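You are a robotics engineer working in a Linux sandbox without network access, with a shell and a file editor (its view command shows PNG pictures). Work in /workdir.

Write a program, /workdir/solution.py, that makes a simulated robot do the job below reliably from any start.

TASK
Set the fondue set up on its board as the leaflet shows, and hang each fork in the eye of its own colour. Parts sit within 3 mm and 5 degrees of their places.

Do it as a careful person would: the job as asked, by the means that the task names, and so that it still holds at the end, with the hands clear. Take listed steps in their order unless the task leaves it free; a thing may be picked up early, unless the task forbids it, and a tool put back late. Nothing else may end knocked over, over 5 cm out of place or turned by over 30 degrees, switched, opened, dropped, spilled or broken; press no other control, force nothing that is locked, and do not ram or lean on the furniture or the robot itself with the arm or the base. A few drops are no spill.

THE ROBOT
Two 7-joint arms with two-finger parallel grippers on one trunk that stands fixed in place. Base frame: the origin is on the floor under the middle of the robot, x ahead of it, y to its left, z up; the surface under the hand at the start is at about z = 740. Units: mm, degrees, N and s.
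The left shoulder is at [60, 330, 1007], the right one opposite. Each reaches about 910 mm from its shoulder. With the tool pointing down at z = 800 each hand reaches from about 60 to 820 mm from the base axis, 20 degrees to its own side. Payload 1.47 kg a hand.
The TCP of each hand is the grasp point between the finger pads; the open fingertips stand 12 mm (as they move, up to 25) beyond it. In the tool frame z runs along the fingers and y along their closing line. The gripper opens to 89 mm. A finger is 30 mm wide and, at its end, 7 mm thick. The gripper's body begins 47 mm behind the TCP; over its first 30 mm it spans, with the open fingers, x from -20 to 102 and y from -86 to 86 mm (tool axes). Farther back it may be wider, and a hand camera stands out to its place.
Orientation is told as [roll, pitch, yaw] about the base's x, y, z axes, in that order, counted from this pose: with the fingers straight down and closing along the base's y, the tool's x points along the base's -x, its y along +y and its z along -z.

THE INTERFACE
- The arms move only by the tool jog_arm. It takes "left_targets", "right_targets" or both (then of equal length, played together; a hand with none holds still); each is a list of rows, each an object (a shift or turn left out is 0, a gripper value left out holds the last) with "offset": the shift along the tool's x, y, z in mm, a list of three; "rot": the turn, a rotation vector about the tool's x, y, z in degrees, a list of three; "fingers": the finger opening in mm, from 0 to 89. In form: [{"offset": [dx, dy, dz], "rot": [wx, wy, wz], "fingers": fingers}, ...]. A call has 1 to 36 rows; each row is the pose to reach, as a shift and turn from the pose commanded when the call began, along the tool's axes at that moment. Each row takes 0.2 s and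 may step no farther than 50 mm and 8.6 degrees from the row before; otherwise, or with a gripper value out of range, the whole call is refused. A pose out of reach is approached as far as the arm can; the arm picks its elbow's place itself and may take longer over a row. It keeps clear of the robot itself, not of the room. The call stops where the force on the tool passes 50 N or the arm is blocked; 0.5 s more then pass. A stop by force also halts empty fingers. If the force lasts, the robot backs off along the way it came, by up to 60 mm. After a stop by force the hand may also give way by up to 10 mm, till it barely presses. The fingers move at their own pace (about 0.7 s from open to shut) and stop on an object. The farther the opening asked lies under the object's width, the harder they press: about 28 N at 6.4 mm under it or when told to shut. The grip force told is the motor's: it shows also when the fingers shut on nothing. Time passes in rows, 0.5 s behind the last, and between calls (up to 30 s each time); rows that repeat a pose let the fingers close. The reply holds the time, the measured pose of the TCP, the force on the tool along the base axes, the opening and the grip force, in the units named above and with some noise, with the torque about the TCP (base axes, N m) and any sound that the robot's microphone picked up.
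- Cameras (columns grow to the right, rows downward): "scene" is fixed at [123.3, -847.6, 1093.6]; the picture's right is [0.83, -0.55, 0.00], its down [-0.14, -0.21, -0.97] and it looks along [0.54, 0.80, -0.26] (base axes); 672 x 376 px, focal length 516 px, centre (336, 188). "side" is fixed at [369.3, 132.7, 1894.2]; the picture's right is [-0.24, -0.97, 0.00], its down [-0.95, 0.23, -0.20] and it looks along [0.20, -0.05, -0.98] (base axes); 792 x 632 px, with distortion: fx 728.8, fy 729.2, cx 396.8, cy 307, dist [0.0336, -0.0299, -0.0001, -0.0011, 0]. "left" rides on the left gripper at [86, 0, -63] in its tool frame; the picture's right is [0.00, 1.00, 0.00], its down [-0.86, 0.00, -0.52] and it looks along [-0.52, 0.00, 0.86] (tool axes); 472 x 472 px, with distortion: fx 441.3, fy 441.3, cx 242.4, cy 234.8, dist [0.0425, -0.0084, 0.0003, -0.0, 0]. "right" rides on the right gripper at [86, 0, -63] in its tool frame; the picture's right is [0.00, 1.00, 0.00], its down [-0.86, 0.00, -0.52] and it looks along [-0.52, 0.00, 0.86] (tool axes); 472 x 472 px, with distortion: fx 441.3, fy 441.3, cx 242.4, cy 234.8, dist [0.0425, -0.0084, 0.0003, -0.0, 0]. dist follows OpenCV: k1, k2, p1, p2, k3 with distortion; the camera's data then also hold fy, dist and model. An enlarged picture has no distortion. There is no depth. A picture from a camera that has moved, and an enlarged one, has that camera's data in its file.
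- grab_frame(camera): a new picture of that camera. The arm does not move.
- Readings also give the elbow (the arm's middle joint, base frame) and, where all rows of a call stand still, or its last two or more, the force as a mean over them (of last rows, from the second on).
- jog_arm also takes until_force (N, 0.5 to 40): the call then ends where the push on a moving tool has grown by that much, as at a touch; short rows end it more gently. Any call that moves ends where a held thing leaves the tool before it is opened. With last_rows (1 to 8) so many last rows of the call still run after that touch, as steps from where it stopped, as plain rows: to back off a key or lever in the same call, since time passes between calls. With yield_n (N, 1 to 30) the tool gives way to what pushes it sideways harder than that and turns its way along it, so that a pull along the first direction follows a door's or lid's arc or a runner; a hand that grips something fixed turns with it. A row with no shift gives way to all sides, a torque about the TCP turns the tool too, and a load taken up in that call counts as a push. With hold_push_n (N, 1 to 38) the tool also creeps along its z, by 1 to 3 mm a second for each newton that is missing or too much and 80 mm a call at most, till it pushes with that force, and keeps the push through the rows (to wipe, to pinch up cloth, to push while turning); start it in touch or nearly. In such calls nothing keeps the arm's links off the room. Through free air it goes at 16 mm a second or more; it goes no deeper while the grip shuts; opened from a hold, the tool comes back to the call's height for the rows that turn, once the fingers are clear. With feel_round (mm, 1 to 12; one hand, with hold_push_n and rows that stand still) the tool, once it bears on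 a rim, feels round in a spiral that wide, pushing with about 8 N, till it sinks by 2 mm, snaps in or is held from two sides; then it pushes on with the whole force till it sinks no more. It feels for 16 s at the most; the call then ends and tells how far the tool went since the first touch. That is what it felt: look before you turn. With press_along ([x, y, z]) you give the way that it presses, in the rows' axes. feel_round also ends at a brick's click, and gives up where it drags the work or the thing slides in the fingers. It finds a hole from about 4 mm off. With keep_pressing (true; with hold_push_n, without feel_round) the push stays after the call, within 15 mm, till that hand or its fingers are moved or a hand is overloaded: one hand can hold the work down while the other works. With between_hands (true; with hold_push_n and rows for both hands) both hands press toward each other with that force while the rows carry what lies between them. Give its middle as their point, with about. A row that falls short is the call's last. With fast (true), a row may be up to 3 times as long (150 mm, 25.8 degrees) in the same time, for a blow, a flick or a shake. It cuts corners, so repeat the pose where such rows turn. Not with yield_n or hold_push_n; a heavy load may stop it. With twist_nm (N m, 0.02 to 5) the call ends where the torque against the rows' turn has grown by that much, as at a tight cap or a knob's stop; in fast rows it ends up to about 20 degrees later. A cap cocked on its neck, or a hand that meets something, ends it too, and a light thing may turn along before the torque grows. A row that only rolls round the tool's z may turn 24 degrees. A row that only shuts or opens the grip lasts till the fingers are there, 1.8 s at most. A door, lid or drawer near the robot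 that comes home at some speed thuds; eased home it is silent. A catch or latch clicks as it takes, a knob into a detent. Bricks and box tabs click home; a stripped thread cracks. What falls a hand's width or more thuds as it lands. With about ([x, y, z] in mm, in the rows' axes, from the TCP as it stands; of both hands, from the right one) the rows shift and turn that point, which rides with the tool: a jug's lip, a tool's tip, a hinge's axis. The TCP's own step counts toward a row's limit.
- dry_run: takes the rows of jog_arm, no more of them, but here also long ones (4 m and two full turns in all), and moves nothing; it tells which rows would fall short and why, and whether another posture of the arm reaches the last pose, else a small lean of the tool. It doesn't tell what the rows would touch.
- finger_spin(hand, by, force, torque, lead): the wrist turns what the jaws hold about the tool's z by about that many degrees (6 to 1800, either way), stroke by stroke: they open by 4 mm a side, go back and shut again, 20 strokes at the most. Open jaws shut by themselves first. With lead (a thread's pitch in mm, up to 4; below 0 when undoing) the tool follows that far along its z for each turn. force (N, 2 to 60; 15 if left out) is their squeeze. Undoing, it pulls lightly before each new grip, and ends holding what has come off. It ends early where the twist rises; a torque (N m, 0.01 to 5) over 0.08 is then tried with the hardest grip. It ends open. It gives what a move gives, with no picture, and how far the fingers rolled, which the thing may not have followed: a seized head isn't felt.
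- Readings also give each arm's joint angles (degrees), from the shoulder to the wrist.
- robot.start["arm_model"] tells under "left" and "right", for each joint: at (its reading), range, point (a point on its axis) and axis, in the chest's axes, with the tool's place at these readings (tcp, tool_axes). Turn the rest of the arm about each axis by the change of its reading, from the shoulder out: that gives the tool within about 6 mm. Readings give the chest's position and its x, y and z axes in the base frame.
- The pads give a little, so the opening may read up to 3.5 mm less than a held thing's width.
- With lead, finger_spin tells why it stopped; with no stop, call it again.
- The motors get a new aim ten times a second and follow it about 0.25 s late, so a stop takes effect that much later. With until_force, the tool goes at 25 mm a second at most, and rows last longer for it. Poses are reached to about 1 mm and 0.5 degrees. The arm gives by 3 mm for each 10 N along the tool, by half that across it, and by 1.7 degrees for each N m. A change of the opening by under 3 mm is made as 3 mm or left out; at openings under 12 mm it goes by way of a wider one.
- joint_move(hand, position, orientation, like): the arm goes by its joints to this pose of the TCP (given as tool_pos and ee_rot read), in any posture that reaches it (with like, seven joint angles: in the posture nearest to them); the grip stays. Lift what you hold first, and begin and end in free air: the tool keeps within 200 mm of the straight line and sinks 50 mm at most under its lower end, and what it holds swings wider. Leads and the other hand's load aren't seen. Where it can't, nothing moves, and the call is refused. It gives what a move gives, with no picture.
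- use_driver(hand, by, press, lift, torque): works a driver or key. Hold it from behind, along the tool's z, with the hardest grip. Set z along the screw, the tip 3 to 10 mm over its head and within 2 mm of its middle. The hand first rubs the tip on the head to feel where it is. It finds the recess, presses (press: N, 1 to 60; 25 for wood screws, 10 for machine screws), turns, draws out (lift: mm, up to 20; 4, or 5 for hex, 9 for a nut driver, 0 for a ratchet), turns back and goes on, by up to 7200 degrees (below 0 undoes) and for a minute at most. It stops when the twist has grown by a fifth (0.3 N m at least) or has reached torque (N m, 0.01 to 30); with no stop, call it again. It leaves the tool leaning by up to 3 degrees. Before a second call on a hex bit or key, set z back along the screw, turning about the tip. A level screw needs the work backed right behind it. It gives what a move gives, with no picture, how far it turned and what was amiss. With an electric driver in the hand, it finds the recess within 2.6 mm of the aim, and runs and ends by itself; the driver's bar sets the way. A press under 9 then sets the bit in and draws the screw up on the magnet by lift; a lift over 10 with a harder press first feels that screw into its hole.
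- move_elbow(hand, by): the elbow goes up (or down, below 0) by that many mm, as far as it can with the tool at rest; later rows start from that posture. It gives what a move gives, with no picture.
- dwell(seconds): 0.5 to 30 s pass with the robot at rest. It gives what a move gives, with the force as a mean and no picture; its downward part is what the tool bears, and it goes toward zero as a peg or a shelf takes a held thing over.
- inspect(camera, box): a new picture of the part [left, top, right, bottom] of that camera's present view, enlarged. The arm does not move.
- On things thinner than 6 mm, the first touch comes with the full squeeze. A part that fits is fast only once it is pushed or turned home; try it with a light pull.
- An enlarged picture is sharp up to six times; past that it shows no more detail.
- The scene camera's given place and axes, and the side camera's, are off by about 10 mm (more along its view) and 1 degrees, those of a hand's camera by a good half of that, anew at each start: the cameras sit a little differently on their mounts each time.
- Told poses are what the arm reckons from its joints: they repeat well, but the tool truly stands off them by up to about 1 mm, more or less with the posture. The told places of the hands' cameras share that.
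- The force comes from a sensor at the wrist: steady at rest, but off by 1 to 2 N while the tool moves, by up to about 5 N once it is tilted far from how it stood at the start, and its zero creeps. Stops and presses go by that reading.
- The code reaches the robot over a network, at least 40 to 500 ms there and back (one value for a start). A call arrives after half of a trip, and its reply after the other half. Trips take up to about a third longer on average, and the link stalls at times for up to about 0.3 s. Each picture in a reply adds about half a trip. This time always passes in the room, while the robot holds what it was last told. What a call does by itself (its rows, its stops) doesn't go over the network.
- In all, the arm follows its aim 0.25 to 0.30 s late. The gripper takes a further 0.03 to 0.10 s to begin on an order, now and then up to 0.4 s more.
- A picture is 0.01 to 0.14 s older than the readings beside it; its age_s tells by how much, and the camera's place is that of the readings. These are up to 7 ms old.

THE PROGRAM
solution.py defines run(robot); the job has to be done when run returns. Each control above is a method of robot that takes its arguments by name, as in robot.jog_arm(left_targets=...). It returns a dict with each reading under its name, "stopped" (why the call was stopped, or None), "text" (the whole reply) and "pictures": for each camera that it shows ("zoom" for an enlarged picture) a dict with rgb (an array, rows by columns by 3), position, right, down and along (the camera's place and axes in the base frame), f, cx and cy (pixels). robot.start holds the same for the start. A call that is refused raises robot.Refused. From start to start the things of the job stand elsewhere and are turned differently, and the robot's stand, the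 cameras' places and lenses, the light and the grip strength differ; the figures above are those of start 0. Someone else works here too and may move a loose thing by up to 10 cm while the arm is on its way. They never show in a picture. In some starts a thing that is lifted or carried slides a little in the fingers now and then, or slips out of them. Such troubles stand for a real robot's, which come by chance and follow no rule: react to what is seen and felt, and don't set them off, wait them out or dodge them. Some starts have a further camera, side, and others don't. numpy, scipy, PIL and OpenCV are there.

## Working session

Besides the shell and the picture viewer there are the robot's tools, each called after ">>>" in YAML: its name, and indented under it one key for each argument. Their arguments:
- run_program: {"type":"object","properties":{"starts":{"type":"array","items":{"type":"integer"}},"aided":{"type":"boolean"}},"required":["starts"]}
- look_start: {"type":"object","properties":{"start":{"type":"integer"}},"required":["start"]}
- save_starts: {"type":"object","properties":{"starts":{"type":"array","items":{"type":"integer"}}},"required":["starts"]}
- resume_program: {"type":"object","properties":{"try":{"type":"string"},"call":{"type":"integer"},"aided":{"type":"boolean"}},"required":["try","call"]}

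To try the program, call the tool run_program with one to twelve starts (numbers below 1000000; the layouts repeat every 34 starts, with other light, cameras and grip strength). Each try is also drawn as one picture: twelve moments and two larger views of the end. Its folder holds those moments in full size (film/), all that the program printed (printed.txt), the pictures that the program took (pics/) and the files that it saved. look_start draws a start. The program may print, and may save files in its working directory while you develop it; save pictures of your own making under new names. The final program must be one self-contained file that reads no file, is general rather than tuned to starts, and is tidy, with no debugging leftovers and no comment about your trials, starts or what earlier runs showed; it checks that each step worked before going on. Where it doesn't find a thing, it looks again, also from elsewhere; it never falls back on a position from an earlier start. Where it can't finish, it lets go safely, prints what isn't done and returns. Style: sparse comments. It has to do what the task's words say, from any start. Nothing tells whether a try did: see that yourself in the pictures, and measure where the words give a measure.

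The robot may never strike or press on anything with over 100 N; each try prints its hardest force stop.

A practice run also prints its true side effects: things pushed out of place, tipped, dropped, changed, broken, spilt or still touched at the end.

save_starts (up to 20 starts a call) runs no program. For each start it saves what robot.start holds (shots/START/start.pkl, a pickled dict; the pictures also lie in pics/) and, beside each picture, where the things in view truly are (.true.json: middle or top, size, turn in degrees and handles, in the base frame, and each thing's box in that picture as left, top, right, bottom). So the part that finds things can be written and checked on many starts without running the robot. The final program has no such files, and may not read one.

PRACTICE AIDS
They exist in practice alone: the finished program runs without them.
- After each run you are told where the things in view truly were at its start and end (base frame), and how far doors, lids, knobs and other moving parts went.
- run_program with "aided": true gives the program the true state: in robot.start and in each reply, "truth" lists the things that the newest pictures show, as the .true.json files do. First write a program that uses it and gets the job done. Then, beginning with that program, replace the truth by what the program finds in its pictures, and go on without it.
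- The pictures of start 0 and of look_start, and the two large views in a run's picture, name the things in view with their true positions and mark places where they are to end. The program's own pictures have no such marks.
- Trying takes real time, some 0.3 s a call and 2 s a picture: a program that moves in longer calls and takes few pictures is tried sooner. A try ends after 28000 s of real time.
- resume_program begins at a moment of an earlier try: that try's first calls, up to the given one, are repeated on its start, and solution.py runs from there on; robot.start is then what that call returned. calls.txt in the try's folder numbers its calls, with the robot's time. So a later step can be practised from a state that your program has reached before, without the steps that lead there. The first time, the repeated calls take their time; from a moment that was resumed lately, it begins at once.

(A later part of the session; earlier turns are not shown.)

```bash
cd /workdir; cat src/d_shapes.py src/e_things.py
```

```text
# ---------------------------------------------------------------- the set

def spot(angle, radius, x=0.0):
    return x + radius * np.cos(np.radians(angle)), radius * np.sin(np.radians(angle))


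def discs(z, *radii, count=8, at=(0, 0)):
    return np.vstack([circle(radius, z, count, *at) for radius in radii])


def polygon(corners):
    return list(zip(corners, np.roll(corners, 1, 0)))


# The board's frame lies on the table under the fork tree; x points away from the stove, y to the back.
STOVE_X = -162.0
SOCKETS = [spot(angle, 62, STOVE_X) for angle in (90, 210, 330)]
EYES = {colour: spot(60 * i, 36) for i, colour in enumerate(("red", "yellow", "green", "blue", "white", "purple"))}
EYE_TOP = 145.0
LUGS = [spot(angle, 62) for angle in (90, 210, 330)]

BOARD = Shape(
    rims=[(34.3, 25, STOVE_X, 0), (30, 26, STOVE_X, 0)]
    + [(radius, 38, *at) for at in SOCKETS for radius in (11, 7.3)]
    + [(radius, EYE_TOP, *at) for at in EYES.values() for radius in (11.1, 5.2)],
    lines=polygon([(55, 85, 19), (55, -85, 19), (-255, -85, 19), (-255, 85, 19)]),
    tubes=[(0, 11, 20, 38, *at) for at in SOCKETS] + [(0, 11, 131, EYE_TOP, *at) for at in EYES.values()]
    + [(0, 26, 133, 143), (0, 6, 20, 133)],
    paint=[("dark", discs(EYE_TOP, 6, count=5))]
    + [(colour, discs(EYE_TOP, 8, count=5, at=at)) for colour, at in EYES.items()],
    reach=60)
BOWL = Shape(
    rims=[(29, 26), (26, 26), (29, 1)], tubes=[(25, 29, 0, 26), (0, 29, 0, 3)], walls=[(29, 1, 25)],
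    paint=[("not table", discs(24, 6, 24)), ("wood", discs(24, 8, 20)), ("table", discs(8, 38, count=12))])
TIN = Shape(
    rims=[(23.5, 32), (20.4, 32), (23.5, 1)], tubes=[(0, 23.5, 0, 32)], walls=[(23.5, 1, 31)],
    paint=[("not table", discs(31, 6, 18)), ("blue", discs(28, 4, 12)), ("table", discs(10, 34, count=12))])
COVER = Shape(
    rims=[(28, 14), (13.7, 14), (29, 0.2)], tubes=[(13, 28.6, 0, 14)], walls=[(29, 1, 13)],
    paint=[("not table", discs(14, 17, 26)), ("wood", discs(14, 16.5, 26)), ("not wood", discs(7, 4)),
           ("table", discs(5, 37, count=12))])
SNUFFER = Shape(
    rims=[(18.2, 9), (18.9, 6), (6.1, 24), (7.9, 22)], tubes=[(0, 18.7, 6, 8.8), (0, 7.8, 8, 22.3)],
    walls=[(7.9, 10, 22)],
    paint=[("dark", discs(20, 2, 6)), ("not table", discs(8, 14)), ("table", discs(3, 27, count=12))])
LEG = Shape(
    rims=[(2.5, 80), (4, 78.3), (5.8, 70), (5.9, 1.2)], tubes=[(0, 5.8, 0, 70), (0, 3.9, 70, 78.3)],
    walls=[(5.9, 3, 69)])
LEG_IN_BLOCK = Shape(
    rims=[(4, 78.3), (5.8, 70), (6.1, 20)], tubes=LEG.tubes, walls=[(5.9, 22, 69)],
    paint=[("dark", discs(45, 3)), ("dark", discs(27, 3)), ("not dark", discs(80, 1, count=4)),
           ("not dark", discs(45, 13, count=12)), ("pale", discs(21, 15, count=12))])
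RING = Shape(
    rims=[(54, 8), (54, 0), (43.9, 8), (40.5, 4), (40.5, 0)]
    + [(radius, z, *at) for at in LUGS for radius in (11.5, 4.9) for z in (0, 8)],
    tubes=[(44, 53.8, 0, 8.4), (40.7, 53.8, -0.4, 4.2)] + [(5.1, 11.3, -0.4, 8.4, *at) for at in LUGS],
    paint=[("dark", discs(8, 48, count=16)), ("dark", np.vstack([discs(8, 8, count=5, at=at) for at in LUGS])),
           ("not dark", discs(6, 30, 64, count=12))],
    reach=62, period=120)
SLAT = Shape(paint=[(colour, np.vstack([segment((-34, y, 0), (34, y, 0), 8) for y in (side, -side)]))
                    for colour, side in (("pale", 13), ("not pale", 23))])
POT = Shape(
    rims=[(66.1, 66), (62.3, 68.5), (60, 19)], tubes=[(0, 59.3, 21, 66), (0, 65, 62, 66)]
    + [(0, 9.4 + (x - 70) / 28, 49, 67, x, 0) for x in range(70, 120, 6)],
    lines=[((70, side * 9.5, 58), (124, side * 11.5, 58)) for side in (1, -1)],
    paint=[("not table", discs(66, 25, 56)), ("table", discs(40, 88, count=12)),
           ("red", np.vstack([segment((75, y, 62), (120, y, 62), 5) for y in (5, -5)]))],
    reach=100)
GUARD = Shape(
    rims=[(68.1, 11.2), (39.5, 26), (36, 26)], tubes=[(36.3, 39.3, 10, 26), (36.3, 67.8, 10, 12)],
    paint=[("not table", discs(12, 46, 62)), ("table", discs(2, 78, count=12)), ("not wood", discs(12, 54))])


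def fork_shape(colour):
    """Origin in the middle of the handle, z towards the handle's end, the tines side by side along y."""
    def octagon(width, z):
        return circle(width / 2 / np.cos(np.pi / 8), z, 8)

    head = [(0, y, z) for y, z in ((3.3, -129), (3, -150))]
    return Shape(
        lines=polygon(octagon(11, 35)) + polygon(octagon(13, 34)) + polygon(octagon(13, -34))
        + list(zip(octagon(13, 34), octagon(13, -34))) + [head, np.multiply(head, (1, -1, 1))],
        tubes=[(0, 6.6, -34, 34.3)], walls=[(1.8, -124, -35)],
        paint=[(colour, segment((0, 0, -7), (0, 0, 7), 3)), (colour, segment((0, 0, -34), (0, 0, 34), 6)),
               (f"not {colour}", np.vstack([segment((0, y, -36), (0, y, 36), 4) for y in (14, -14)]))],
        reach=70)


TABLE_EDGE = Shape(paint=[(colour, segment((x, -500, 0), (x, 500, 0), 30))
                          for colour, x in (("table", 8), ("table", 25), ("not table", -8), ("not table", -25))])
LEAFLET_LEAN = np.tan(np.radians(30))
LEAFLET = Shape(paint=[
    ("table", segment((-14, -200, 0), (-14, 200, 0), 16)),
    ("paper", segment((5, -205, 7), (5, 205, 7), 16)),
    ("paper", np.vstack([segment((0, y, 0), (100 * LEAFLET_LEAN, y, 100), 5) for y in (204, -204)])),
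    ("table", np.vstack([segment((-10, y, 0), (30, y, 0), 4) for y in (235, -235)]))])


def pinch(bearing, tilt, low, top, width):
    """A grip across a part's z axis; the pads bear on it between the heights low and top."""
    angle = np.radians(tilt)
    back = np.clip(0.4 * (top - low) / np.tan(max(angle, 0.01)), 7, 15 * np.cos(angle))
    return turn("z", bearing) @ shift(-back, 0, low) @ pointing(0, tilt) @ shift(15, 0, -fingertip(width))


def round_grips(low, top, width, tilts):
    return [(0.35 * tilt, pinch(bearing, tilt, low, top, width)) for bearing in range(-180, 180, 15) for tilt in tilts]


def ring_grips():
    depths = [(0, -9, 0), (4, -9, 12), (9, -9, 24), (8, 0.8, 0)]
    return [(cost, turn("z", lug + angle) @ shift(46.2) @ pinch(bearing, tilt, low, 7, 15))
            for lug in (90, 210, 330) for angle in (45, 60, 75) for bearing in (90, -90) for cost, low, tilt in depths]


def pot_grips():
    return [(0.45 * abs(tilt - 12) + 0.03 * abs(angle - 180) + 8 * (-100 < wrap(angle) * np.sign(bearing) < 0),
             turn("z", angle) @ shift(63.5, 0, 68) @ turn("y", 10) @ pinch(bearing, tilt, -24 - tilt / 5, 0, 6))
            for angle in range(45, 316, 15) for bearing in (90, -90) for tilt in (0, 15, 30)]


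def lying_grips(height, depths, width):
    """Grips on a rod that lies with its x axis up; the camera looks along it, past its upper end."""
    return [(abs(tilt - 60) + 11 - depth,
             shift(-depth, 0, height) @ pointing(180, tilt) @ shift(-15, 0, -fingertip(width)))
            for tilt in (60, 64, 56, 68, 52) for depth in depths]


@dataclass(eq=False)
class Kind:
    shape: Shape
    radius: float
    extent: tuple  # along its z axis
    width: float  # between the pads
    opening: float
    engage: float  # how deep it goes into its place
    grips: list  # (cost, pose of the tool)
    rests: list  # (pose at x = y = 0, looks) for each way in which it may lie; the first is how it is laid out
    lies: bool = False
    weight: float = 0.5

    @property
    def period(self):
        """The turns that bring it into the same place again; 0 if any will do."""
        return self.shape.period if self.shape.reach and not self.lies else 0

    @property
    def sweep(self):
        return 126 if self.shape is POT else self.radius

    def middle(self, pose):
        return apply(pose, [(0, 0, 0 if self.lies else 0.7 * self.extent[1])])[0]

    def viewpoint(self, pose, tool):
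        view = viewpoint(self.middle(pose), tool, 200 + self.sweep * 0.8)
        return at_height(view, max(view[2, 3], TABLE + 170, tool[2, 3] + 60))

    def prisms(self, pose, lower=0.0):
        a, b = apply(pose, [(0, 0, z) for z in self.extent])
        top = max(a[2], b[2]) + self.radius * np.sin(np.radians(lean_of(pose))) - lower
        prisms = [rod(a, b, self.radius, top)]
        if self.shape is POT:
            prisms.append(rod(*apply(pose, [(75, 0, 58), (115, 0, 58)]), 12, top + lower))
        return prisms


@dataclass(eq=False)
class Thing:
    name: str
    kind: Kind
    place: np.ndarray  # in the board's frame
    pose: np.ndarray = None  # while it is loose and in sight
    looks: Shape = None  # as it lies there
    sits: np.ndarray = None  # in the board's frame, once it is in place
    holder: list = field(default_factory=list)


def fondue_set(board):
    """The things in the leaflet's order; of like things, the far ones come first."""
    def far_first(at):
        return -apply(board, [(*at, 0)])[0, :2] @ (1, 0.5)

    def stove(z, yaw=0):
        return standing(STOVE_X, 0, z, yaw)

    def upright(shape, *heights):
        return [(shift(z=TABLE + height), shape) for height in heights or (0,)]

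    def fork(shape):
        rests = [(shift(z=TABLE + height) @ turn("y", -90), shape) for height in (21, 6.5)]
        return Kind(shape, 6.5, (-150, 35), 12.5, 22, 115, lying_grips(29.5, (10.8, 5.3), 13), rests, lies=True)

    bowl = Kind(BOWL, 29, (0, 26), 57, 74, 6, round_grips(9, 25, 58, (0, 12, 24, 36)), upright(BOWL))
    tin = Kind(TIN, 23.5, (0, 32), 46.5, 62, 23, round_grips(24.5, 31.5, 47, (0, 10, 20, 30)), upright(TIN))
    cover = Kind(COVER, 29, (0, 14), 57, 74, 10, round_grips(2.5, 13, 58, (0, 12, 24, 33)), upright(COVER))
    snuffer = Kind(SNUFFER, 19, (0, 24), 15.5, 32, 6, round_grips(10, 23, 16, (0, 12, 24, 36, 46)), upright(SNUFFER))
    leg = Kind(LEG, 6, (0, 80), 11.5, 28, 18, round_grips(46, 70, 12, (12, 24, 36, 48, 57)), upright(LEG_IN_BLOCK, 5))
    ring = Kind(RING, 74, (0, 8), 14.5, 27, 10, ring_grips(), upright(RING, 12, 0), weight=1)
    pot = Kind(POT, 66, (0, 69), 7.5, 26, 10, pot_grips(), upright(POT), weight=4.5)
    guard = Kind(GUARD, 68, (0, 26), 78, 89, 10, round_grips(13.5, 25, 79, (0, 10, 20, 30)), upright(GUARD), weight=1)
    forks = {colour: fork(fork_shape(colour)) for colour in EYES}
    return [Thing("burner bowl", bowl, stove(20)), Thing("fuel tin", tin, stove(24)),
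            Thing("burner cover", cover, stove(46)), Thing("snuffer", snuffer, stove(54)),
            *[Thing(f"leg {i + 1}", leg, shift(*at, 20)) for i, at in enumerate(sorted(SOCKETS, key=far_first))],
            Thing("stove ring", ring, stove(90)), Thing("pot", pot, stove(90, -90)),
            Thing("splash guard", guard, stove(149)),
            *[Thing(f"{colour} fork", forks[colour], shift(*EYES[colour], EYE_TOP + 35))
              for colour in sorted(EYES, key=lambda colour: far_first(EYES[colour]))]]
```

```bash
cd /workdir; sed -n 1,260p src/f_job.py
```

```text
# ---------------------------------------------------------------- the job

# Where a camera stands to look over the table: x, y to the hand's own side, tilt of the tool.
STATIONS = [(480, 440, 33), (600, 430, 48), (600, 100, 48), (480, 100, 33)]
MORE_STATIONS = [(420, 270, 28), (450, 600, 36), (600, 560, 52), (630, 270, 52), (540, 0, 36)]
UNSEEN_ROOM = [prism(shift(650), TABLE + 170, half=(500, 900))]
LOOK_BACK = 70.0


class BoardLost(Setback):
    """The board is not where it was."""


class Room:
    """What is known of the table, and the looking that keeps it true."""

    def __init__(self, robot):
        readings = dict(robot.start)
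        self.hands = left, right = Hand(robot, readings, "left"), Hand(robot, readings, "right")
        left.other, right.other = right, left
        self.parked, self.things = set(), []
        self.board = self.leaflet = None
        self.surveyed = False

    def pose_of(self, thing):
        return thing.pose if thing.sits is None else self.board @ thing.sits

    def fixtures(self):
        board, behind = self.board, self.leaflet @ shift(250)
        return [prism(board @ shift(-100), TABLE + 20, half=(155, 85)), prism(board, TABLE + EYE_TOP, 47),
                prism(behind, TABLE + 265, half=(250, 210), lean=LEAFLET_LEAN),
                *[prism(board @ shift(*at), TABLE + 38, 11) for at in SOCKETS]]

    def obstacles(self, but=None):
        if self.leaflet is None:
            return UNSEEN_ROOM
        obstacles = self.fixtures() + ([] if self.surveyed else [prism(shift(650), TABLE + 90, half=(500, 900))])
        for thing in self.things:
            obstacles += thing.holder
            if thing is not but and self.pose_of(thing) is not None:
                bears = thing.sits is not None and thing.kind.radius > 10
                obstacles += thing.kind.prisms(self.pose_of(thing), 10 if bears else 0)
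        return obstacles

    def scene(self):
        """The board with all that is in place on it."""
        scene = BOARD.joined(Shape(), np.eye(4))
        for thing in self.things:
            if thing.sits is not None:
                scene = scene.joined(thing.kind.shape, thing.sits)
        return scene

    def go(self, plan, load=np.zeros((0, 4))):
        if plan is None:
            raise Setback("no arm gets there")
        self.park(plan.hand.other)
        self.parked.discard(plan.hand)
        plan.hand.travel(plan.posture, self.obstacles(), load)

    def park(self, hand):
        if hand not in self.parked:
            pose = shift(330, hand.side * 560, 1080) @ pointing(hand.side * 20, 10)
            plan = choose([(0, hand, None, [pose, pose])], [1], 89, self.obstacles())
            if plan is None:
                raise Setback(f"the {hand.name} hand has no place to wait")
            hand.travel(plan.posture, self.obstacles())
            self.parked.add(hand)

    def view_from(self, options):
        """A picture from the best of the options (cost, hand, pose)."""
        plan = choose([(cost, hand, pose, [pose, pose]) for cost, hand, pose in options], [1], 89, self.obstacles())
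        self.go(plan)
        if plan.hand.opening < 80:
            plan.hand.fingers(89)
        plan.hand.move(plan.choice)
        return plan.hand.look()

    def view_of(self, target, distance, hands=None, bearing=0, tilt=33):
        return self.view_from([
            (0.12 * abs(swing - bearing) + 0.35 * abs(lean - tilt) + 30 * (1 - near) + 4 * (hand in self.parked), hand,
             viewpoint(target, pointing(hand.bearing(frame(target)) + swing, lean), near * distance))
            for hand in hands or self.hands for swing in range(-75, 76, 15)
            for lean in (10, 22, 33, 45, 58) for near in (1, 0.85)])

    def station_views(self, stations):
        for hand in sorted(self.hands, key=lambda hand: hand in self.parked):
            for x, y, tilt in stations:
                poses = [shift(x - back, hand.side * y, 1180) @ pointing(0, tilt) @ frame(-CAMERA[:3, 3])
                         for back in (0, 30, 60)]
                yield self.view_from([(8 * i, hand, pose) for i, pose in enumerate(poses)])

    def survey(self):
        views = list(self.station_views(STATIONS))
        for hand in self.hands:
            own = [view for view in views if view.hand is hand]
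            hand.balance = np.median([white_balance(view) for view in own], 0)
            hand.brink = best_painted(own, TABLE_EDGE, np.array([shift(x, 0, TABLE) for x in range(200, 480, 4)]))[0][0, 3]
        self.find_board(views)
        self.find_leaflet(views)
        for hand in sorted(self.hands, key=lambda hand: hand in self.parked):
            self.calibrate(hand)
        self.find_leaflet(views)
        self.things = fondue_set(self.board)
        self.identify(views, self.things)
        if any(thing.pose is None for thing in self.things):
            self.identify(views + list(self.station_views(MORE_STATIONS)), self.things)
        self.surveyed = True

    def find_board(self, views):
        """Searches the views, and then from elsewhere."""
        further = ([view] for view in self.station_views(MORE_STATIONS[::-1] + STATIONS))
        for batch in itertools.chain([views], further):
            sightings = [seen for view in batch for seen in search(view, BOARD, shift(z=TABLE), 2)]
            best = max(sightings, key=lambda seen: seen.quality, default=None)
            if best and best.quality > 0.55:
                self.board = best.pose
                return
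        raise Setback("the board is not to be seen")

    def board_view(self, hands=None, bearing=0, tilt=33):
        return self.view_of(apply(self.board, [(-85, 0, 80)])[0], 310, hands, bearing, tilt)

    def refind_board(self):
        self.find_board([self.board_view()])
        self.board = self.measure_board(self.board_view(), span=12)

    def find_leaflet(self, views):
        pose = shift(self.board[0, 3] + 180, self.board[1, 3], TABLE)
        for span, step in (((160, 330, 24), (10, 15, 4)), ((12, 20, 4), (2, 4, 1))):
            grid = itertools.product(*[np.arange(-s, s + 1, d) for s, d in zip(span, step)])
            sixes = np.array([(x, y, 0, 0, 0, yaw) for x, y, yaw in grid], float)
            pose, _ = best_painted(views, LEAFLET, swings(pose, pose, sixes))
        self.leaflet = pose

    def calibrate(self, hand):
        """Finds how the camera sits on this hand, from several views of the board."""
        for _ in range(4):
            views, poses = [], []
            for bearing, tilt in ((0, 33), (60, 33), (0, 58), (-60, 33), (0, 10)):
                view = self.board_view([hand], bearing, tilt)
                seen = track(view, BOARD, self.board, level(BOARD, 22, 4, 12), (10, 10, 10, 1, 1, 3))
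                if seen.edges < 0.5:
                    self.find_board([view])
                    break
                views.append(view)
                poses.append(seen.pose)
            else:
                board, correction, misfit = calibrate(views, BOARD, poses, self.board)
                if misfit < 1.3:
                    self.board, hand.mount = board, hand.mount @ correction
                    return
        raise Setback(f"the {hand.name} camera's views of the board disagree")

    def measure_board(self, view, board=None, others=(), span=6):
        board, scene = self.board if board is None else board, self.scene()
        pivot = shift(*view.ground(view.size[None] / 2, TABLE)[0])
        spread = level(scene, 0.5 + span / 2, 0.1 + span / 8)
        seen = track(view, scene, board, level(scene, span, span / 4), spread, pivot, others, 120)
        if seen.edges < 0.36 and span:
            raise BoardLost("the board has been moved")
        if max(offset(seen.pose @ shift(x), self.board @ shift(x)) for x in (0, STOVE_X)) > 3 and span:
            self.board = seen.pose
        return seen.pose

    def taken(self):
        return self.fixtures() + [prism for thing in self.things if self.pose_of(thing) is not None
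                                  for prism in thing.kind.prisms(self.pose_of(thing))]

    def identify(self, views, things):
        """Gives each of the things that is not in sight the best free sighting of its kind."""
        missing, found = [thing for thing in things if self.pose_of(thing) is None], []
        for kind in dict.fromkeys(thing.kind for thing in missing):
            for view, (rest, looks) in itertools.product(views, kind.rests if self.surveyed else kind.rests[:1]):
                for seen in search(view, looks, rest, 5 if kind.shape is LEG else 2, self.taken()):
                    found.append((agreement(views, looks, seen.pose), kind, seen.pose, looks))
        for score, kind, pose, looks in sorted(found, key=lambda entry: -entry[0]):
            thing = next((thing for thing in missing if thing.kind is kind and thing.pose is None), None)
            if thing and score > 0.6 and room_gaps(pose[None, :3, 3] + (0, 0, 5), 0, self.taken())[0] > 3:
                thing.looks = looks
                self.note(thing, pose, views)

    def note(self, thing, pose, views):
        """Records where a loose thing is, and what it rests on."""
        thing.pose = pose
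        if thing.looks is LEG_IN_BLOCK:
            thing.holder = [prism(pose, TABLE + 25, 28)]
        if thing.kind.shape is RING:
            slat, score = best_painted(views, SLAT, np.array([pose @ turn("z", yaw) for yaw in range(0, 180, 3)]))
            thing.holder = [prism(slat, TABLE + 12, half=(58, 19))] if score > 0.62 else []

    def find(self, thing, hints):
        """Looks for a thing in its place, round the hints, and then all over the table."""
        place = self.board @ thing.place
        if any(offset(hint, place) < 70 for hint in hints):
            if self.verify(self.view_of(thing.kind.middle(place), 260), thing, place):
                return
        near = (self.view_of((*hint[:2, 3], TABLE + 20), distance) for distance in (300, 420) for hint in hints)
        for view in itertools.chain(near, self.station_views(STATIONS + MORE_STATIONS)):
            self.identify([view], [thing])
            if thing.pose is not None:
                return
        raise Setback("it is not to be seen")

    def confirm(self, view, thing, span):
        """Measures a loose thing anew."""
        shape = thing.looks
        seen = track(view, shape, thing.pose, level(shape, span, span / 2), level(shape, 3, 2))
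        if seen.edges < 0.42 or seen.paint < 0.5:
            raise Setback("it is not where it was")
        self.note(thing, seen.pose, [view])

    def verify(self, view, thing, pose):
        """Whether the thing is at its place, near this pose; if it sits badly there, it counts as loose."""
        kind = thing.kind
        shape = replace(kind.shape, paint=[patch for patch in kind.shape.paint if "table" not in patch[0]])
        board = self.measure_board(view, others=[(shape, pose)])
        others = [(self.scene(), board)]
        goal = turned_like(board @ thing.place, pose, kind.period)
        seen = track(view, shape, goal, level(shape, 3, 4 * bool(kind.period)), level(shape, 2, 2), others=others)
        free = track(view, shape, seen.pose, (8, 8, 6, 0, 0, 0), (4, 4, 4, 5, 5, 3), others=others)
        if free.edges > seen.edges + 0.12:
            seen = free
        if seen.edges < 0.42 or seen.paint < 0.45:
            return False
        askew = abs(wrap(yaw_of(seen.pose) - yaw_of(goal))) if kind.period else 0
        if length((seen.pose - goal)[:3, 3]) > 2.6 or lean_of(seen.pose) > 4 or askew > 3.5:
            thing.pose, thing.looks = seen.pose, shape
        else:
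            thing.sits = inverse(board) @ seen.pose
        return True


def turned_like(place, pose, period):
    """The place, in that one of its equal turns that is nearest to the pose."""
    swing = yaw_of(pose) - yaw_of(place)
    return place @ turn("z", swing - wrap(swing, period) if period else swing)


def carry_way(start, goal, radius, obstacles, brink):
    """A point to go by, and the least height at which a disc passes over everything."""
    widened, ways = np.array(obstacles) + (0, 0, 0, 0, 0, radius, 0, 0), []
    for back in (0, 70, 140):
        via = (start + goal)[:3, 3] / 2
        via[0] = max(via[0] - back, brink + 100)
        line = np.vstack([segment(start[:3, 3], via, 12), segment(via, goal[:3, 3], 12)])
        heights = np.arange(start[2, 3] + 50, TABLE + 330, 10)
        gaps = [room_gaps(np.c_[line[:, :2], np.full(len(line), z)], 0, widened).min() for z in heights]
        height = next((z for z, gap in zip(heights, gaps) if gap > 25), heights[-1])
        ways.append((height + back / 3, via, height))
    return min(ways, key=lambda way: way[0])[1:]


class Job(Room):
    """Puts the things in their places."""

    def pick_keys(self, thing, grip):
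        tool = thing.pose @ grip
        return [thing.kind.viewpoint(thing.pose, tool), tool @ shift(z=-LOOK_BACK), tool]
```

```bash
cd /workdir; sed -n 260,512p src/f_job.py
```

```text
        return [thing.kind.viewpoint(thing.pose, tool), tool @ shift(z=-LOOK_BACK), tool]

    def leave_keys(self, thing, goal, grip):
        tool = goal @ grip
        return [tool, tool @ shift(z=-45), thing.kind.viewpoint(goal, tool)]

    def usable_grips(self, thing):
        tips = [(x, 0, fingertip(thing.kind.width)) for x in (15, -15)]
        return [(cost, grip) for cost, grip in thing.kind.grips
                if apply(thing.pose @ grip, tips)[:, 2].min() > TABLE + 0.6]

    def plan_upright(self, thing, goal, period):
        """A grip, and a way on which the thing stays upright."""
        kind, start, obstacles = thing.kind, thing.pose, self.obstacles(but=thing)
        via, height = carry_way(start, goal, kind.sweep, obstacles, self.hands[0].brink)
        top, yaw, options = max(height, goal[2, 3] + 90), yaw_of(start), []
        for hand in self.hands:
            natural = hand.bearing(goal) - hand.bearing(start)
            first = wrap(yaw_of(goal) - yaw, period) if period else natural
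            spins = [first + n * (period or 30) for n in range(-2, 3) if abs(first + n * period) < 280]
            for cost, grip in self.usable_grips(thing):
                tool = start @ grip
                swing = abs(wrap(yaw_of(tool) - hand.bearing(tool)))
                if swing > 100 and lean_of(tool) < 165:
                    continue
                pick = self.pick_keys(thing, grip)
                for spin in spins:
                    end = standing(*goal[:3, 3], yaw + spin)
                    way = [at_height(start, height), standing(*via[:2], top, yaw + spin / 2), at_height(end, top)]
                    keys = pick + [pose @ grip for pose in way] + self.leave_keys(thing, end, grip)
                    effort = cost + 0.04 * swing + 0.03 * abs(spin - natural) + 2 * (hand in self.parked)
                    options.append((effort, hand, (grip, way), keys))
        return choose(options, [2, 3, 2, 5, 5, 4, 2, 2], kind.opening, obstacles)

    def plan_lift(self, thing):
        """A grip on a lying thing, for a hand that can also stand it in its place."""
        options = []
        for hand, (cost, grip) in itertools.product(self.hands, self.usable_grips(thing)):
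            for outwards in (0, -70, 90):
                raised = shift(*spot(hand.bearing(thing.pose), outwards), 170) @ thing.pose
                way = [shift(z=50) @ thing.pose, raised]
                keys = self.pick_keys(thing, grip) + [pose @ grip for pose in way]
                risk = max(0, hand.brink + 90 - raised[0, 3]) / 5 + abs(outwards) / 40
                options.append((cost + risk + 5 * (hand in self.parked), hand, (grip, way), keys))
        while options:
            plan = choose(options, [2, 3, 2, 4], thing.kind.opening, self.obstacles(but=thing))
            if plan is None or self.plan_stand(plan.hand, thing, plan.choice[0]):
                return plan
            options = [option for option in options if option[1] is not plan.hand]
        return None

    def plan_stand(self, hand, thing, grip):
        """A side from which to bring the thing, upright, over its place."""
        place, obstacles, options = self.board @ thing.place, self.obstacles(but=thing), []
        for swing in range(-105, 106, 15):
            goal = standing(*place[:3, 3], hand.bearing(place) + swing + 180)
            above = shift(z=thing.kind.engage + 10) @ goal
            before = above @ shift(120, 0, 30)
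            tips = segment(*[apply(pose, [(0, 0, thing.kind.extent[0])])[0] for pose in (before, above)], 20)
            if room_gaps(tips, 0, obstacles).min() > 8:
                keys = [before @ grip, above @ grip] + self.leave_keys(thing, goal, grip)
                options.append((0.1 * abs(swing), hand, None, keys))
        return choose(options, [3, 5, 2, 2], thing.kind.opening, obstacles)

    def plan_stopover(self, thing):
        """A way to a free spot nearer to the robot, where the thing can be taken anew."""
        obstacles, side = self.obstacles(but=thing), np.sign(thing.pose[1, 3])
        spots = np.array([(x, y, TABLE) for x in range(400, 700, 30) for y in range(-540, 541, 30)], float)
        spots = spots[(room_gaps(spots, thing.kind.sweep, obstacles) > 25) & (spots[:, 0] > self.hands[0].brink + 100)]
        for free in spots[np.argsort(length(spots[:, :2] - (560, side * 330)))][:12:4]:
            plan = self.plan_upright(thing, frame(free), 0)
            if plan:
                return plan
        raise Setback("no hand can take it to its place")

    def holds(self, hand, kind):
        return hand.opening == 0 and abs(hand.gap - kind.width) < 4.5

    def pick(self, plan, thing):
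        """Takes the thing; gives its pose in the tool's frame."""
        hand, kind, (grip, _), planned = plan.hand, thing.kind, plan.choice, thing.pose
        self.go(plan)
        hand.fingers(kind.opening)
        for step, span in enumerate((12, 5)):
            hand.move(self.pick_keys(thing, grip)[step])
            self.confirm(hand.look(), thing, span)
        if offset(thing.pose, planned) > 9:
            raise Setback("it has been moved")
        tool = thing.pose @ grip
        hand.move(tool @ shift(z=-42))
        if hand.feel(tool, 5, 4) and apart(hand.pose, tool)[0] > 6:
            raise Setback("the fingers met something")
        hand.fingers(0)
        if not self.holds(hand, kind):
            raise Setback(f"the fingers closed to {hand.gap:.0f} mm")
        held = inverse(hand.pose) @ thing.pose
        return shift(y=inverse(grip)[1, 3] - held[1, 3]) @ held

    def measure_held(self, view, kind, held):
        """The pose in the tool's frame of the thing that is held; it may have slid between the pads."""
        shape, pads, droop = replace(kind.shape, paint=[]), view.tool @ shift(z=16), 2.5 if kind.period else 0.4
        firm = track(view, shape, view.tool @ held, (2, 1.5, 2, 3 * bool(kind.period), 0, 0),
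                     (1, 1, 1, droop, 1.2, droop), pads, lever=50)
        slid = track(view, shape, firm.pose, (10, 0, 10, 0, 10, 0), (3, 0.5, 3, droop, 3, droop), pads, lever=50)
        return inverse(view.tool) @ (slid if slid.edges > firm.edges + 0.1 else firm).pose

    def sight(self, hand, thing, held, board=None):
        """Measures the held thing and the board with one look."""
        kind, view = thing.kind, hand.look()
        close = view
        if kind.lies:
            ends = view.project(apply(view.tool @ held, [(0, 0, z) for z in kind.extent]))
            half = np.ptp(ends, axis=0).max() / 2 + 42
            middle = np.clip(ends.mean(0) - (0, 8), half, view.size - half)
            close = hand.look(np.r_[middle - half, middle + half].astype(int).tolist())
        held = self.measure_held(close, kind, held)
        others = [(kind.shape, view.tool @ held)]
        if board is None:
            return held, self.measure_board(view, others=others)
        return held, self.measure_board(close, board, others, 0)

    def lower(self, hand, kind, tool):
        """Goes down until the thing bears, and past a catch; gives how far above the tool's pose it ends."""
        for force in (kind.weight + 3, kind.weight + 8):
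            stages = [(kind.engage - 25, 1.5), (8, 5)] * (kind.engage > 40) + [(-5 - force, 1.5)]
            if not any(hand.feel(shift(z=height) @ tool, force, pace)
                       for height, pace in stages if tool[2, 3] + height < hand.aim[2, 3]):
                raise BoardLost("nothing bears it in its place")
            if not self.holds(hand, kind):
                raise Setback("it slipped out")
            high = hand.pose[2, 3] - tool[2, 3]
            if not 2.2 < high < min(kind.engage + 1, 100):
                break
        return high

    def deliver(self, hand, thing, held):
        """Brings the held thing from above its place into it; gives its pose."""
        kind = thing.kind
        snug = min(max(kind.engage / 2, kind.engage - 7), 15)
        held, board = self.sight(hand, thing, held)
        below = [other for other in self.things if other.sits is not None and offset(other.place, thing.place) < 1]
        drift = shift(*0.5 * (below[-1].sits - below[-1].place)[:2, 3]) if below else np.eye(4)
        for attempt in range(4):
            for again in (True, False):
                goal = turned_like(board @ drift @ thing.place, hand.pose @ held, kind.period)
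                hand.move(shift(z=kind.engage + 10) @ goal @ inverse(held), pace=25)
                if again:
                    held, board = self.sight(hand, thing, held, board)
                    hand.aim = hand.pose
            miss = goal @ shift(*spot(120 * attempt, min(attempt, 1)))
            if self.lower(hand, kind, miss @ inverse(held)) <= snug:
                return goal
            hand.move(at_height(hand.aim, (goal @ inverse(held))[2, 3] + kind.engage + 10), pace=15)
        raise Setback("it does not go in")

    def let_go(self, hand, thing, pose):
        grip = inverse(pose) @ hand.aim
        hand.fingers(min(thing.kind.width + 11, thing.kind.opening))
        hand.move(*self.leave_keys(thing, pose, grip)[1:])

    def transfer(self, thing):
        """One try at bringing a loose thing into its place."""
        kind, place = thing.kind, self.board @ thing.place
        direct = self.plan_lift(thing) if kind.lies else self.plan_upright(thing, place, kind.period)
        if kind.lies and not direct:
            raise Setback("no hand can take it")
        plan = direct or self.plan_stopover(thing)
        hand, (grip, way) = plan.hand, plan.choice
        held = self.pick(plan, thing)
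        origin, thing.pose, lifted = thing.pose, None, None
        way = [at_height(origin, way[0][2, 3])] + way[1:]
        load = np.c_[apply(held, segment((0, 0, kind.extent[0]), (0, 0, kind.extent[1]), 7)), np.full(7, 14)]
        try:
            hand.move(*[pose @ inverse(held) for pose in way], pace=25)
            if not direct:
                return self.set_down(hand, thing, at_height(way[-1], TABLE), held)
            if kind.lies:
                lifted = Plan(hand, None, hand.posture)
                self.go(self.plan_stand(hand, thing, grip), load)
            goal = self.deliver(hand, thing, held)
        except Setback:
            if self.holds(hand, kind):
                clear = max(way[-1][2, 3], place[2, 3] + kind.engage + 30) - (hand.aim @ held)[2, 3]
                hand.move(shift(z=max(0, clear)) @ hand.aim, pace=25)
                if lifted:
                    self.go(lifted, load)
                hand.move(*[pose @ inverse(held) for pose in way[-2::-1]], pace=25)
                self.set_down(hand, thing, origin, held)
            raise
        self.let_go(hand, thing, goal)
        if not self.verify(hand.look(), thing, goal):
            raise Setback("it is not in its place")

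    def set_down(self, hand, thing, pose, held):
        tool = pose @ inverse(held)
        hand.move(shift(z=35) @ tool, pace=25)
        hand.feel(shift(z=-8 - thing.kind.weight) @ tool, thing.kind.weight + 3)
        self.let_go(hand, thing, pose)
        thing.pose = pose

    def withdraw(self, hand):
        """Puts down whatever the fingers are shut on, and rises into free air."""
        if hand.opening == 0:
            if hand.gap > 3:
                hand.feel(at_height(hand.aim, TABLE + 25), 6, 5)
            hand.fingers(hand.gap + 11)
        for back in (0, 50):
            with suppress(Setback):
                pose = hand.aim @ shift(z=-back)
                return hand.move(pose, at_height(pose, max(pose[2, 3], TABLE + 250)), pace=25)

    def fit(self, thing):
        """Brings the thing into its place, with several tries; gives what is amiss, or None."""
        hints, trouble = [], None
        for _ in range(7):
            try:
                if isinstance(trouble, BoardLost):
                    self.refind_board()
                if self.pose_of(thing) is None:
                    self.find(thing, hints)
                if thing.sits is None:
                    hints, trouble = [thing.pose], "it sits badly"
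                    self.transfer(thing)
                if thing.sits is not None:
                    return None
            except Setback as setback:
                trouble, thing.pose = setback, None
                for hand in set(self.hands) - self.parked:
                    hints = [hand.pose] + hints[-1:]
                    self.withdraw(hand)
        return trouble

    def work(self):
        self.survey()
        for thing in self.things:
            trouble = self.fit(thing)
            if trouble:
                print(f"The {thing.name} is not in place: {trouble}")
                if not thing.kind.lies:
                    return


def run(robot):
    job = Job(robot)
    try:
        job.work()
    except Setback as setback:
        print("Stopped:", setback)
    for hand in sorted(job.hands, key=lambda hand: hand in job.parked):
        with suppress(Setback):
            job.park(hand)
    undone = [thing.name for thing in job.things if thing.sits is None] if job.things else ["everything"]
    print("Not done: " + ", ".join(undone) if undone else "The fondue set is up.")
```

```bash
cd /workdir; cat dev/hook.py dev/lg.py dev/vt.py; ls runs/014_start50 runs/014_start46 | head -40; cat runs/014_start50/printed.txt; tail -5 runs/014_start50/calls.txt; cat runs/014_start50/out.txt | tail
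```

```text
# ---- dev logging
import pickle as _pk, time as _time, traceback as _tb
np.set_printoptions(precision=1,suppress=True,linewidth=190)
class _Log:
    def __init__(s, r): s.r=r; s.start=r.start; s.Refused=r.Refused; s.log=[]; s.last=dict(r.start); s.truth=r.start.get('truth') or []; s.tag='survey'; s.n=0; s.hand='left'; s.p0=0; s.f=open('out.txt','w')
    def say(s,*a,loud=False):
        t=' '.join(str(x) for x in a); print('[%d %.0fs]'%(s.n,s.last['time_s']),t,file=s.f,flush=True)
        if loud: print('[%d]'%s.n,t[:150])
    def __getattr__(s, n):
        def f(**k):
            s.n+=1
            o=getattr(s.r,n)(**k)
            s.last.update({a:b for a,b in o.items() if a not in('pictures','truth')})
            if o.get('truth') is not None: s.truth=o['truth']
            for c,p in (o.get('pictures') or {}).items():
                s.log.append(dict(tag=s.tag,call=s.n,hand=k.get('camera'),pic={a:b for a,b in p.items() if a!='rgb'},read={a:b for a,b in s.last.items() if a not in('pictures','truth','text','arm_model')},truth=o.get('truth'),extra=dict(EXTRA)))
            if o.get('stopped') and 'changed by as much' not in o['stopped']: s.say('   [stopped]',o['stopped'][:75],'moved',(np.array(o[s.hand+'_tool_pos'])-s.p0).round(),'gap',o[s.hand+'_finger_gap'],loud=True)
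            t=o.get('text') or ''
            if 'sound' in t or 'hear' in t: s.say('   [sound]',[l for l in t.split('\n') if 'sound' in l or 'hear' in l],loud=True)
            return o
        return f
EXTRA={}; _R=None; _S=[]; _J=None
_TN={'snuffer':'burner snuffer','pot':'fondue pot'}
def _tp(t):
    c=np.array(t['centre']); z=t['foot_top_z'][0]; n=t['name']
    if n=='stove ring': return standing(c[0],c[1],c[2]-4,t['yaw'])@shift(0,-9.7)
    if n=='fondue pot': return standing(c[0],c[1],z,t['yaw']-90)@shift(-30)
    if 'fork' in n: return shift(*c) if t['foot_top_z'][1]-z>100 else standing(*c,t['yaw']+90)@shift(-57.5)
    if 'board' in n: return standing(c[0],c[1],z,t['yaw'])@shift(100)
    return standing(c[0],c[1],z,0)
def _err(name,pose):
    n=_TN.get(name,'stove leg' if 'leg' in name else name.replace(' fork',' fondue fork')); T=[_tp(t) for t in _R.truth if t['name']==n]
    if not T or pose is None: return ''
    T=min(T,key=lambda T:offset(T,pose)); return 'err%s'%(pose-T)[:3,3]
_track=track
def track(*a,**k): s=_track(*a,**k); _S.append(s); return s
def _sc(): t=' '.join('%.2f/%.2f'%(s.edges,s.paint) for s in _S[-6:]); _S.clear(); return t
def _wrap(cls,name,after=None,before=None):
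    old=getattr(cls,name)
    def f(self,*a,**k):
        if before: before(self,*a,**k)
        try: r=old(self,*a,**k)
        except Setback as e:
            if not hasattr(e,'told'): e.told=1; _R.say('  SETBACK',_R.tag,'in',name+':',str(e)[:45] if 'left the tool' not in str(e) else 'slip',_sc(),loud=True)
            raise
        if after: after(self,r,*a,**k)
        return r
    setattr(cls,name,f)
def _tag(t,**ex): _R.tag=t; EXTRA.clear(); EXTRA.update(ex,mounts={h.name:(h.mount,h.balance) for h in _J.hands},board=_J.board,leaflet=_J.leaflet,things={t.name:(t.pose,t.sits) for t in _J.things})
def _nm(t): return t.name.replace(' ','_')
_wrap(Room,'calibrate',lambda s,r,h:_R.say('mount',h.name,as_six(h.mount),_err('fondue board',s.board),_sc()),lambda s,h:_tag('board'))
_wrap(Room,'find_board',lambda s,r,v:_R.say('board found',s.board[:3,3],'%.1f'%yaw_of(s.board),_err('fondue board',s.board),_sc()))
_wrap(Room,'survey',lambda s,r:_R.say('brink',[h.brink for h in s.hands],'leaflet',s.leaflet[:2,3],'missing',[t.name for t in s.things if t.pose is None],_sc()[:0]))
_wrap(Room,'find',lambda s,r,t,h:_R.say('  found',t.name,'sits' if t.sits is not None else t.pose[:3,3],_err(t.name,t.pose),_sc()[:0],loud=True),lambda s,t,h:_tag('find '+_nm(t)))
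_wrap(Room,'confirm',lambda s,r,v,t,sp:_R.say('  confirm',_sc(),_err(t.name,t.pose)))
_wrap(Room,'verify',lambda s,r,v,t,p:_R.say('  verify',t.name,r,_sc(),'BAD %s lean %.1f'%((inverse(s.board@t.place)@t.pose)[:3,3],lean_of(t.pose)) if t.pose is not None else t.sits is not None and (t.sits-t.place)[:3,3],_err(t.name,s.pose_of(t)),loud=t.sits is None))
_wrap(Job,'pick',lambda s,r,p,t:(_R.say('  picked gap',p.hand.gap,'force',_R.last[p.hand.name+'_finger_force']),setattr(_R,'hand',p.hand.name),setattr(_R,'p0',p.hand.pose[:3,3])),lambda s,p,t:(_tag('look '+_nm(t),grip=p.choice[0]),_R.say(t.name,p.hand.name,'tilt %.0f margin %.0f'%(180-lean_of(t.pose@p.choice[0]),p.margin))))
_wrap(Job,'sight',lambda s,r,h,t,held,b=None:_R.say('  sight',_sc(),'held moved',as_six(inverse(held)@r[0]),'SLID' if length(as_six(inverse(held)@r[0]))>4 else '','board',(r[1]@t.place-s.board@t.place)[:2,3],'%.1f'%wrap(yaw_of(r[1])-yaw_of(s.board)),_err('fondue board',r[1])),lambda s,h,t,held,b=None:_tag(('sight ' if b is None else 'hover ')+_nm(t),held=held))
_wrap(Job,'lower',lambda s,r,h,k,tool:_R.say('  lower' if r<6 else '  lower %s HIGH'%_R.tag,'%.1f'%r,h.force,loud=r>=6))
_wrap(Job,'let_go',None,lambda s,h,t,p:_tag('after '+_nm(t),pose=p))
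_wrap(Job,'set_down',lambda s,r,h,t,p,held:_R.say('  set down',t.name,p[:3,3],loud=True))
for _n in ('transfer','deliver','withdraw','refind_board'): _wrap(Job,_n)
_init=Job.__init__
def _i(s,r):
    global _J; _init(s,r); _J=s
Job.__init__=_i
_run=run
def run(robot):
    global _R; _R=_Log(robot)
    try: _run(_R)
    finally: _pk.dump(_R.log,open('log.pkl','wb'))
import pickle,sys,cv2,numpy as np,glob,os
def rundir(r):
    return r if os.path.isdir(str(r)) else glob.glob('/workdir/runs/%03d_*'%int(r))[0]
def load(r):
    d=rundir(r); L=pickle.load(open(d+'/log.pkl','rb')); fs=sorted([f for f in glob.glob(d+'/pics/*.png') if not os.path.basename(f).startswith('000')],key=lambda f:int(os.path.basename(f).split('_')[0]))
    for l,f in zip(L,fs[len(fs)-len(L):]): l['pic']['rgb']=cv2.imread(f)[...,::-1].copy(); l['file']=f
    return L
def mont(ims,nc,fn='/workdir/dev/m.png'):
    h=max(i.shape[0] for i in ims);w=max(i.shape[1] for i in ims)
    ims=[np.pad(i,((0,h-i.shape[0]),(0,w-i.shape[1]),(0,0))) for i in ims]
    while len(ims)%nc: ims.append(ims[0]*0)
    cv2.imwrite(fn,np.vstack([np.hstack(ims[i:i+nc]) for i in range(0,len(ims),nc)]))
if __name__=='__main__':
    L=load(sys.argv[1]); a=sys.argv[2]
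    ids=[i for i,l in enumerate(L) if any(t in l['tag'] for t in a[1:].split(','))] if a[0]==':' else eval(a)
    nc=int(sys.argv[3]); sc=float(sys.argv[4]) if len(sys.argv)>4 else 1; ims=[]
    for i in ids:
        im=L[i]['pic']['rgb'][...,::-1].copy()
        if len(sys.argv)>5: im=(255*(im/255.)**float(sys.argv[5])).astype(np.uint8)
        im=cv2.resize(im,None,fx=sc,fy=sc,interpolation=cv2.INTER_AREA if sc<1 else cv2.INTER_CUBIC)
        cv2.putText(im,'%d %s'%(i,L[i]['tag']),(5,15),0,0.5,(255,0,255),1); ims.append(im)
    mont(ims,nc); print(len(L))
import sys,time; sys.path[:0]=['/workdir/dev']
from lg import *
exec(''.join(open('/workdir/src/'+f).read() for f in ('a_base.py','b_arm.py','c_vision.py','d_shapes.py','e_things.py','f_job.py')))
np.set_printoptions(precision=2,suppress=True,linewidth=190)
class FH:
    def __init__(s,n): s.name=n; s.mount=np.eye(4); s.balance=np.ones(3,np.float32)
def views(run,want=None):
    L=load(run); H={n:FH(n) for n in('left','right')}; V=[]
    for l in L:
        if want and not any(w in l['tag'] for w in want): continue
        h=H[l['hand']]; r=l['read']; h.gap=r[h.name+'_finger_gap']; h.pose=frame(r[h.name+'_tool_pos'])
        v=View(l['pic'],h); v.tag=l['tag']; v.l=l; V.append(v)
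    return V,H
FORK={c:fork_shape(c) for c in EYES}
SH={'fondue board':BOARD,'burner bowl':BOWL,'fuel tin':TIN,'burner cover':COVER,'burner snuffer':SNUFFER,'stove leg':LEG,'stove ring':RING,'fondue pot':POT,'splash guard':GUARD,**{c+' fondue fork':FORK[c] for c in EYES}}
NM=dict(bowl='burner bowl',tin='fuel tin',cover='burner cover',snuffer='burner snuffer',leg='stove leg',ring='stove ring',pot='fondue pot',guard='splash guard',**{c:c+' fondue fork' for c in EYES})
LIE=turn('y',-90); OLDFORK=shift(-57.5)@LIE
def tpose(t):
    c=np.array(t['centre']); z=t['foot_top_z'][0]; n=t['name']
    if n=='stove ring': return standing(c[0],c[1],c[2]-4,t['yaw'])@shift(0,-9.7)
    if n=='fondue pot': return standing(c[0],c[1],z,t['yaw']-90)@shift(-30)
    if 'fork' in n: return standing(*c,t['yaw']+90)@OLDFORK
    if 'board' in n: return standing(c[0],c[1],z,t['yaw'])@shift(100)
    return standing(c[0],c[1],z,0)
def draw(v,shape,pose,sc=1,im=None,col=(255,0,255),others=(),gamma=1):
    if im is None: im=cv2.resize((v.rgb[...,::-1]**gamma*255).astype(np.uint8),None,fx=sc,fy=sc,interpolation=cv2.INTER_CUBIC)
    P=v.outline(shape,pose,others,6)[0]
    for u in (v.project(apply(pose,P))+.5)*sc-.5:
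        cv2.circle(im,(int(u[0]*16),int(u[1]*16)),10,col,-1,cv2.LINE_AA,4)
    return im
RUNS=['/workdir/runs/011_start%d'%i for i in (2,3,4,6,8,22)]+['/workdir/runs/009_start30']
def tr(v,name): return [tpose(t) for t in v.l['truth'] if t['name']==name]
def calib(V,H,verbose=False):
    for n,h in H.items():
        S=[v for v in V if v.hand is h and v.tag=='survey']; h.balance=white_balance(S[0])
        B=[v for v in V if v.hand is h and v.tag=='board']+[S[2],S[3]]; T=tr(B[0],'fondue board')[0]
        B=[v for v in B if tr(v,'fondue board') and offset(tr(v,'fondue board')[0],T)<2]
        ss=[track(v,BOARD,T,level(BOARD,18,3,12),(10,10,10,1,1,3)) for v in B]
        keep=[i for i,s in enumerate(ss) if s.share>.3 and s.edges>.35]
        if not keep: continue
        flat=standing(*ss[keep[0]].pose[:3,3],yaw_of(ss[keep[0]].pose))
        poses=[ss[i].pose for i in keep]
        pose,corr,mis=calibrate([B[i] for i in keep],BOARD,poses,at_height(flat,TABLE)); h.mount=corr
        if verbose: print(n,len(keep),'mount',as_six(corr),'mis %.2f'%mis,'err',as_six(inverse(T@shift(-100))@pose@shift(-100))[[0,1,5]],[(round(float(s.edges),2),round(float(s.share),2)) for s in ss],np.array([judge(B[i],BOARD,pose).edges for i in keep]))
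import functools,pickle,os
def ready(r,*want):
    V,H=views(r,want); f='/workdir/dev/cal_%s.pkl'%os.path.basename(r)
    if os.path.exists(f):
        for n,(m,b) in pickle.load(open(f,'rb')).items(): H[n].mount,H[n].balance=m,b
    else:
        V2,H2=views(r,('survey','board')); calib(V2,H2)
        for n in H: H[n].mount,H[n].balance=H2[n].mount,H2[n].balance
        pickle.dump({n:(h.mount,h.balance) for n,h in H.items()},open(f,'wb'))
    return V
def crop(v,shape,pose,size=400,gamma=.7,others=(),pad=1.15):
    P=v.project(apply(pose,v.outline(shape,pose,others,3)[0])); lo,hi=P.min(0),P.max(0); c=(lo+hi)/2; w=(hi-lo).max()*pad+8; sc=size/w
    M=np.array([[sc,0,size/2-sc*c[0]],[0,sc,size/2-sc*c[1]]]); im=cv2.warpAffine((v.rgb[...,::-1]**gamma*255).astype(np.uint8),M,(size,size),flags=cv2.INTER_CUBIC)
    for u in v.project(apply(pose,v.outline(shape,pose,others,9/sc)[0]))@M[:,:2].T+M[:,2]:
        cv2.circle(im,(int(u[0]*16),int(u[1]*16)),14,(255,0,255) ,-1,cv2.LINE_AA,4)
    return im
def label(im,t): cv2.putText(im,t,(4,14),0,.45,(0,255,255),1,cv2.LINE_AA); return im
def logged(r,*want):
    """views of a run of the real program, with its own calibration"""
    V,H=views(r,want)
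    last=load_last(r)
    for n,(m,b) in last['mounts'].items(): H[n].mount,H[n].balance=m,b
    return V
def load_last(r): return pickle.load(open(rundir(r)+'/log.pkl','rb'))[-1]['extra']
def state(v):
    e=v.l['extra']; J=Job.__new__(Job); J.surveyed=True; J.parked=set(); J.board=e['board']; J.leaflet=e['leaflet']; J.things=fondue_set(J.board)
    for t in J.things: t.pose,t.sits=e['things'][t.name]
    return J,{t.name.replace(' ','_'):t for t in J.things}
runs/014_start46:
calls.txt
film
film.png
log.pkl
out.txt
pics
printed.txt
solution.py

runs/014_start50:
calls.txt
film
film.png
out.txt
pics
printed.txt
solution.py
31 53.0 s jog_arm
32 53.3 s grab_frame
33 57.2 s joint_move
34 58.6 s jog_arm
35 58.9 s grab_frame
[26 39s] board found [ 643.1 -106.8  740. ] -89.9 err[ 2.8 -1.9 -0. ] 0.73/1.00 0.71/1.00
```

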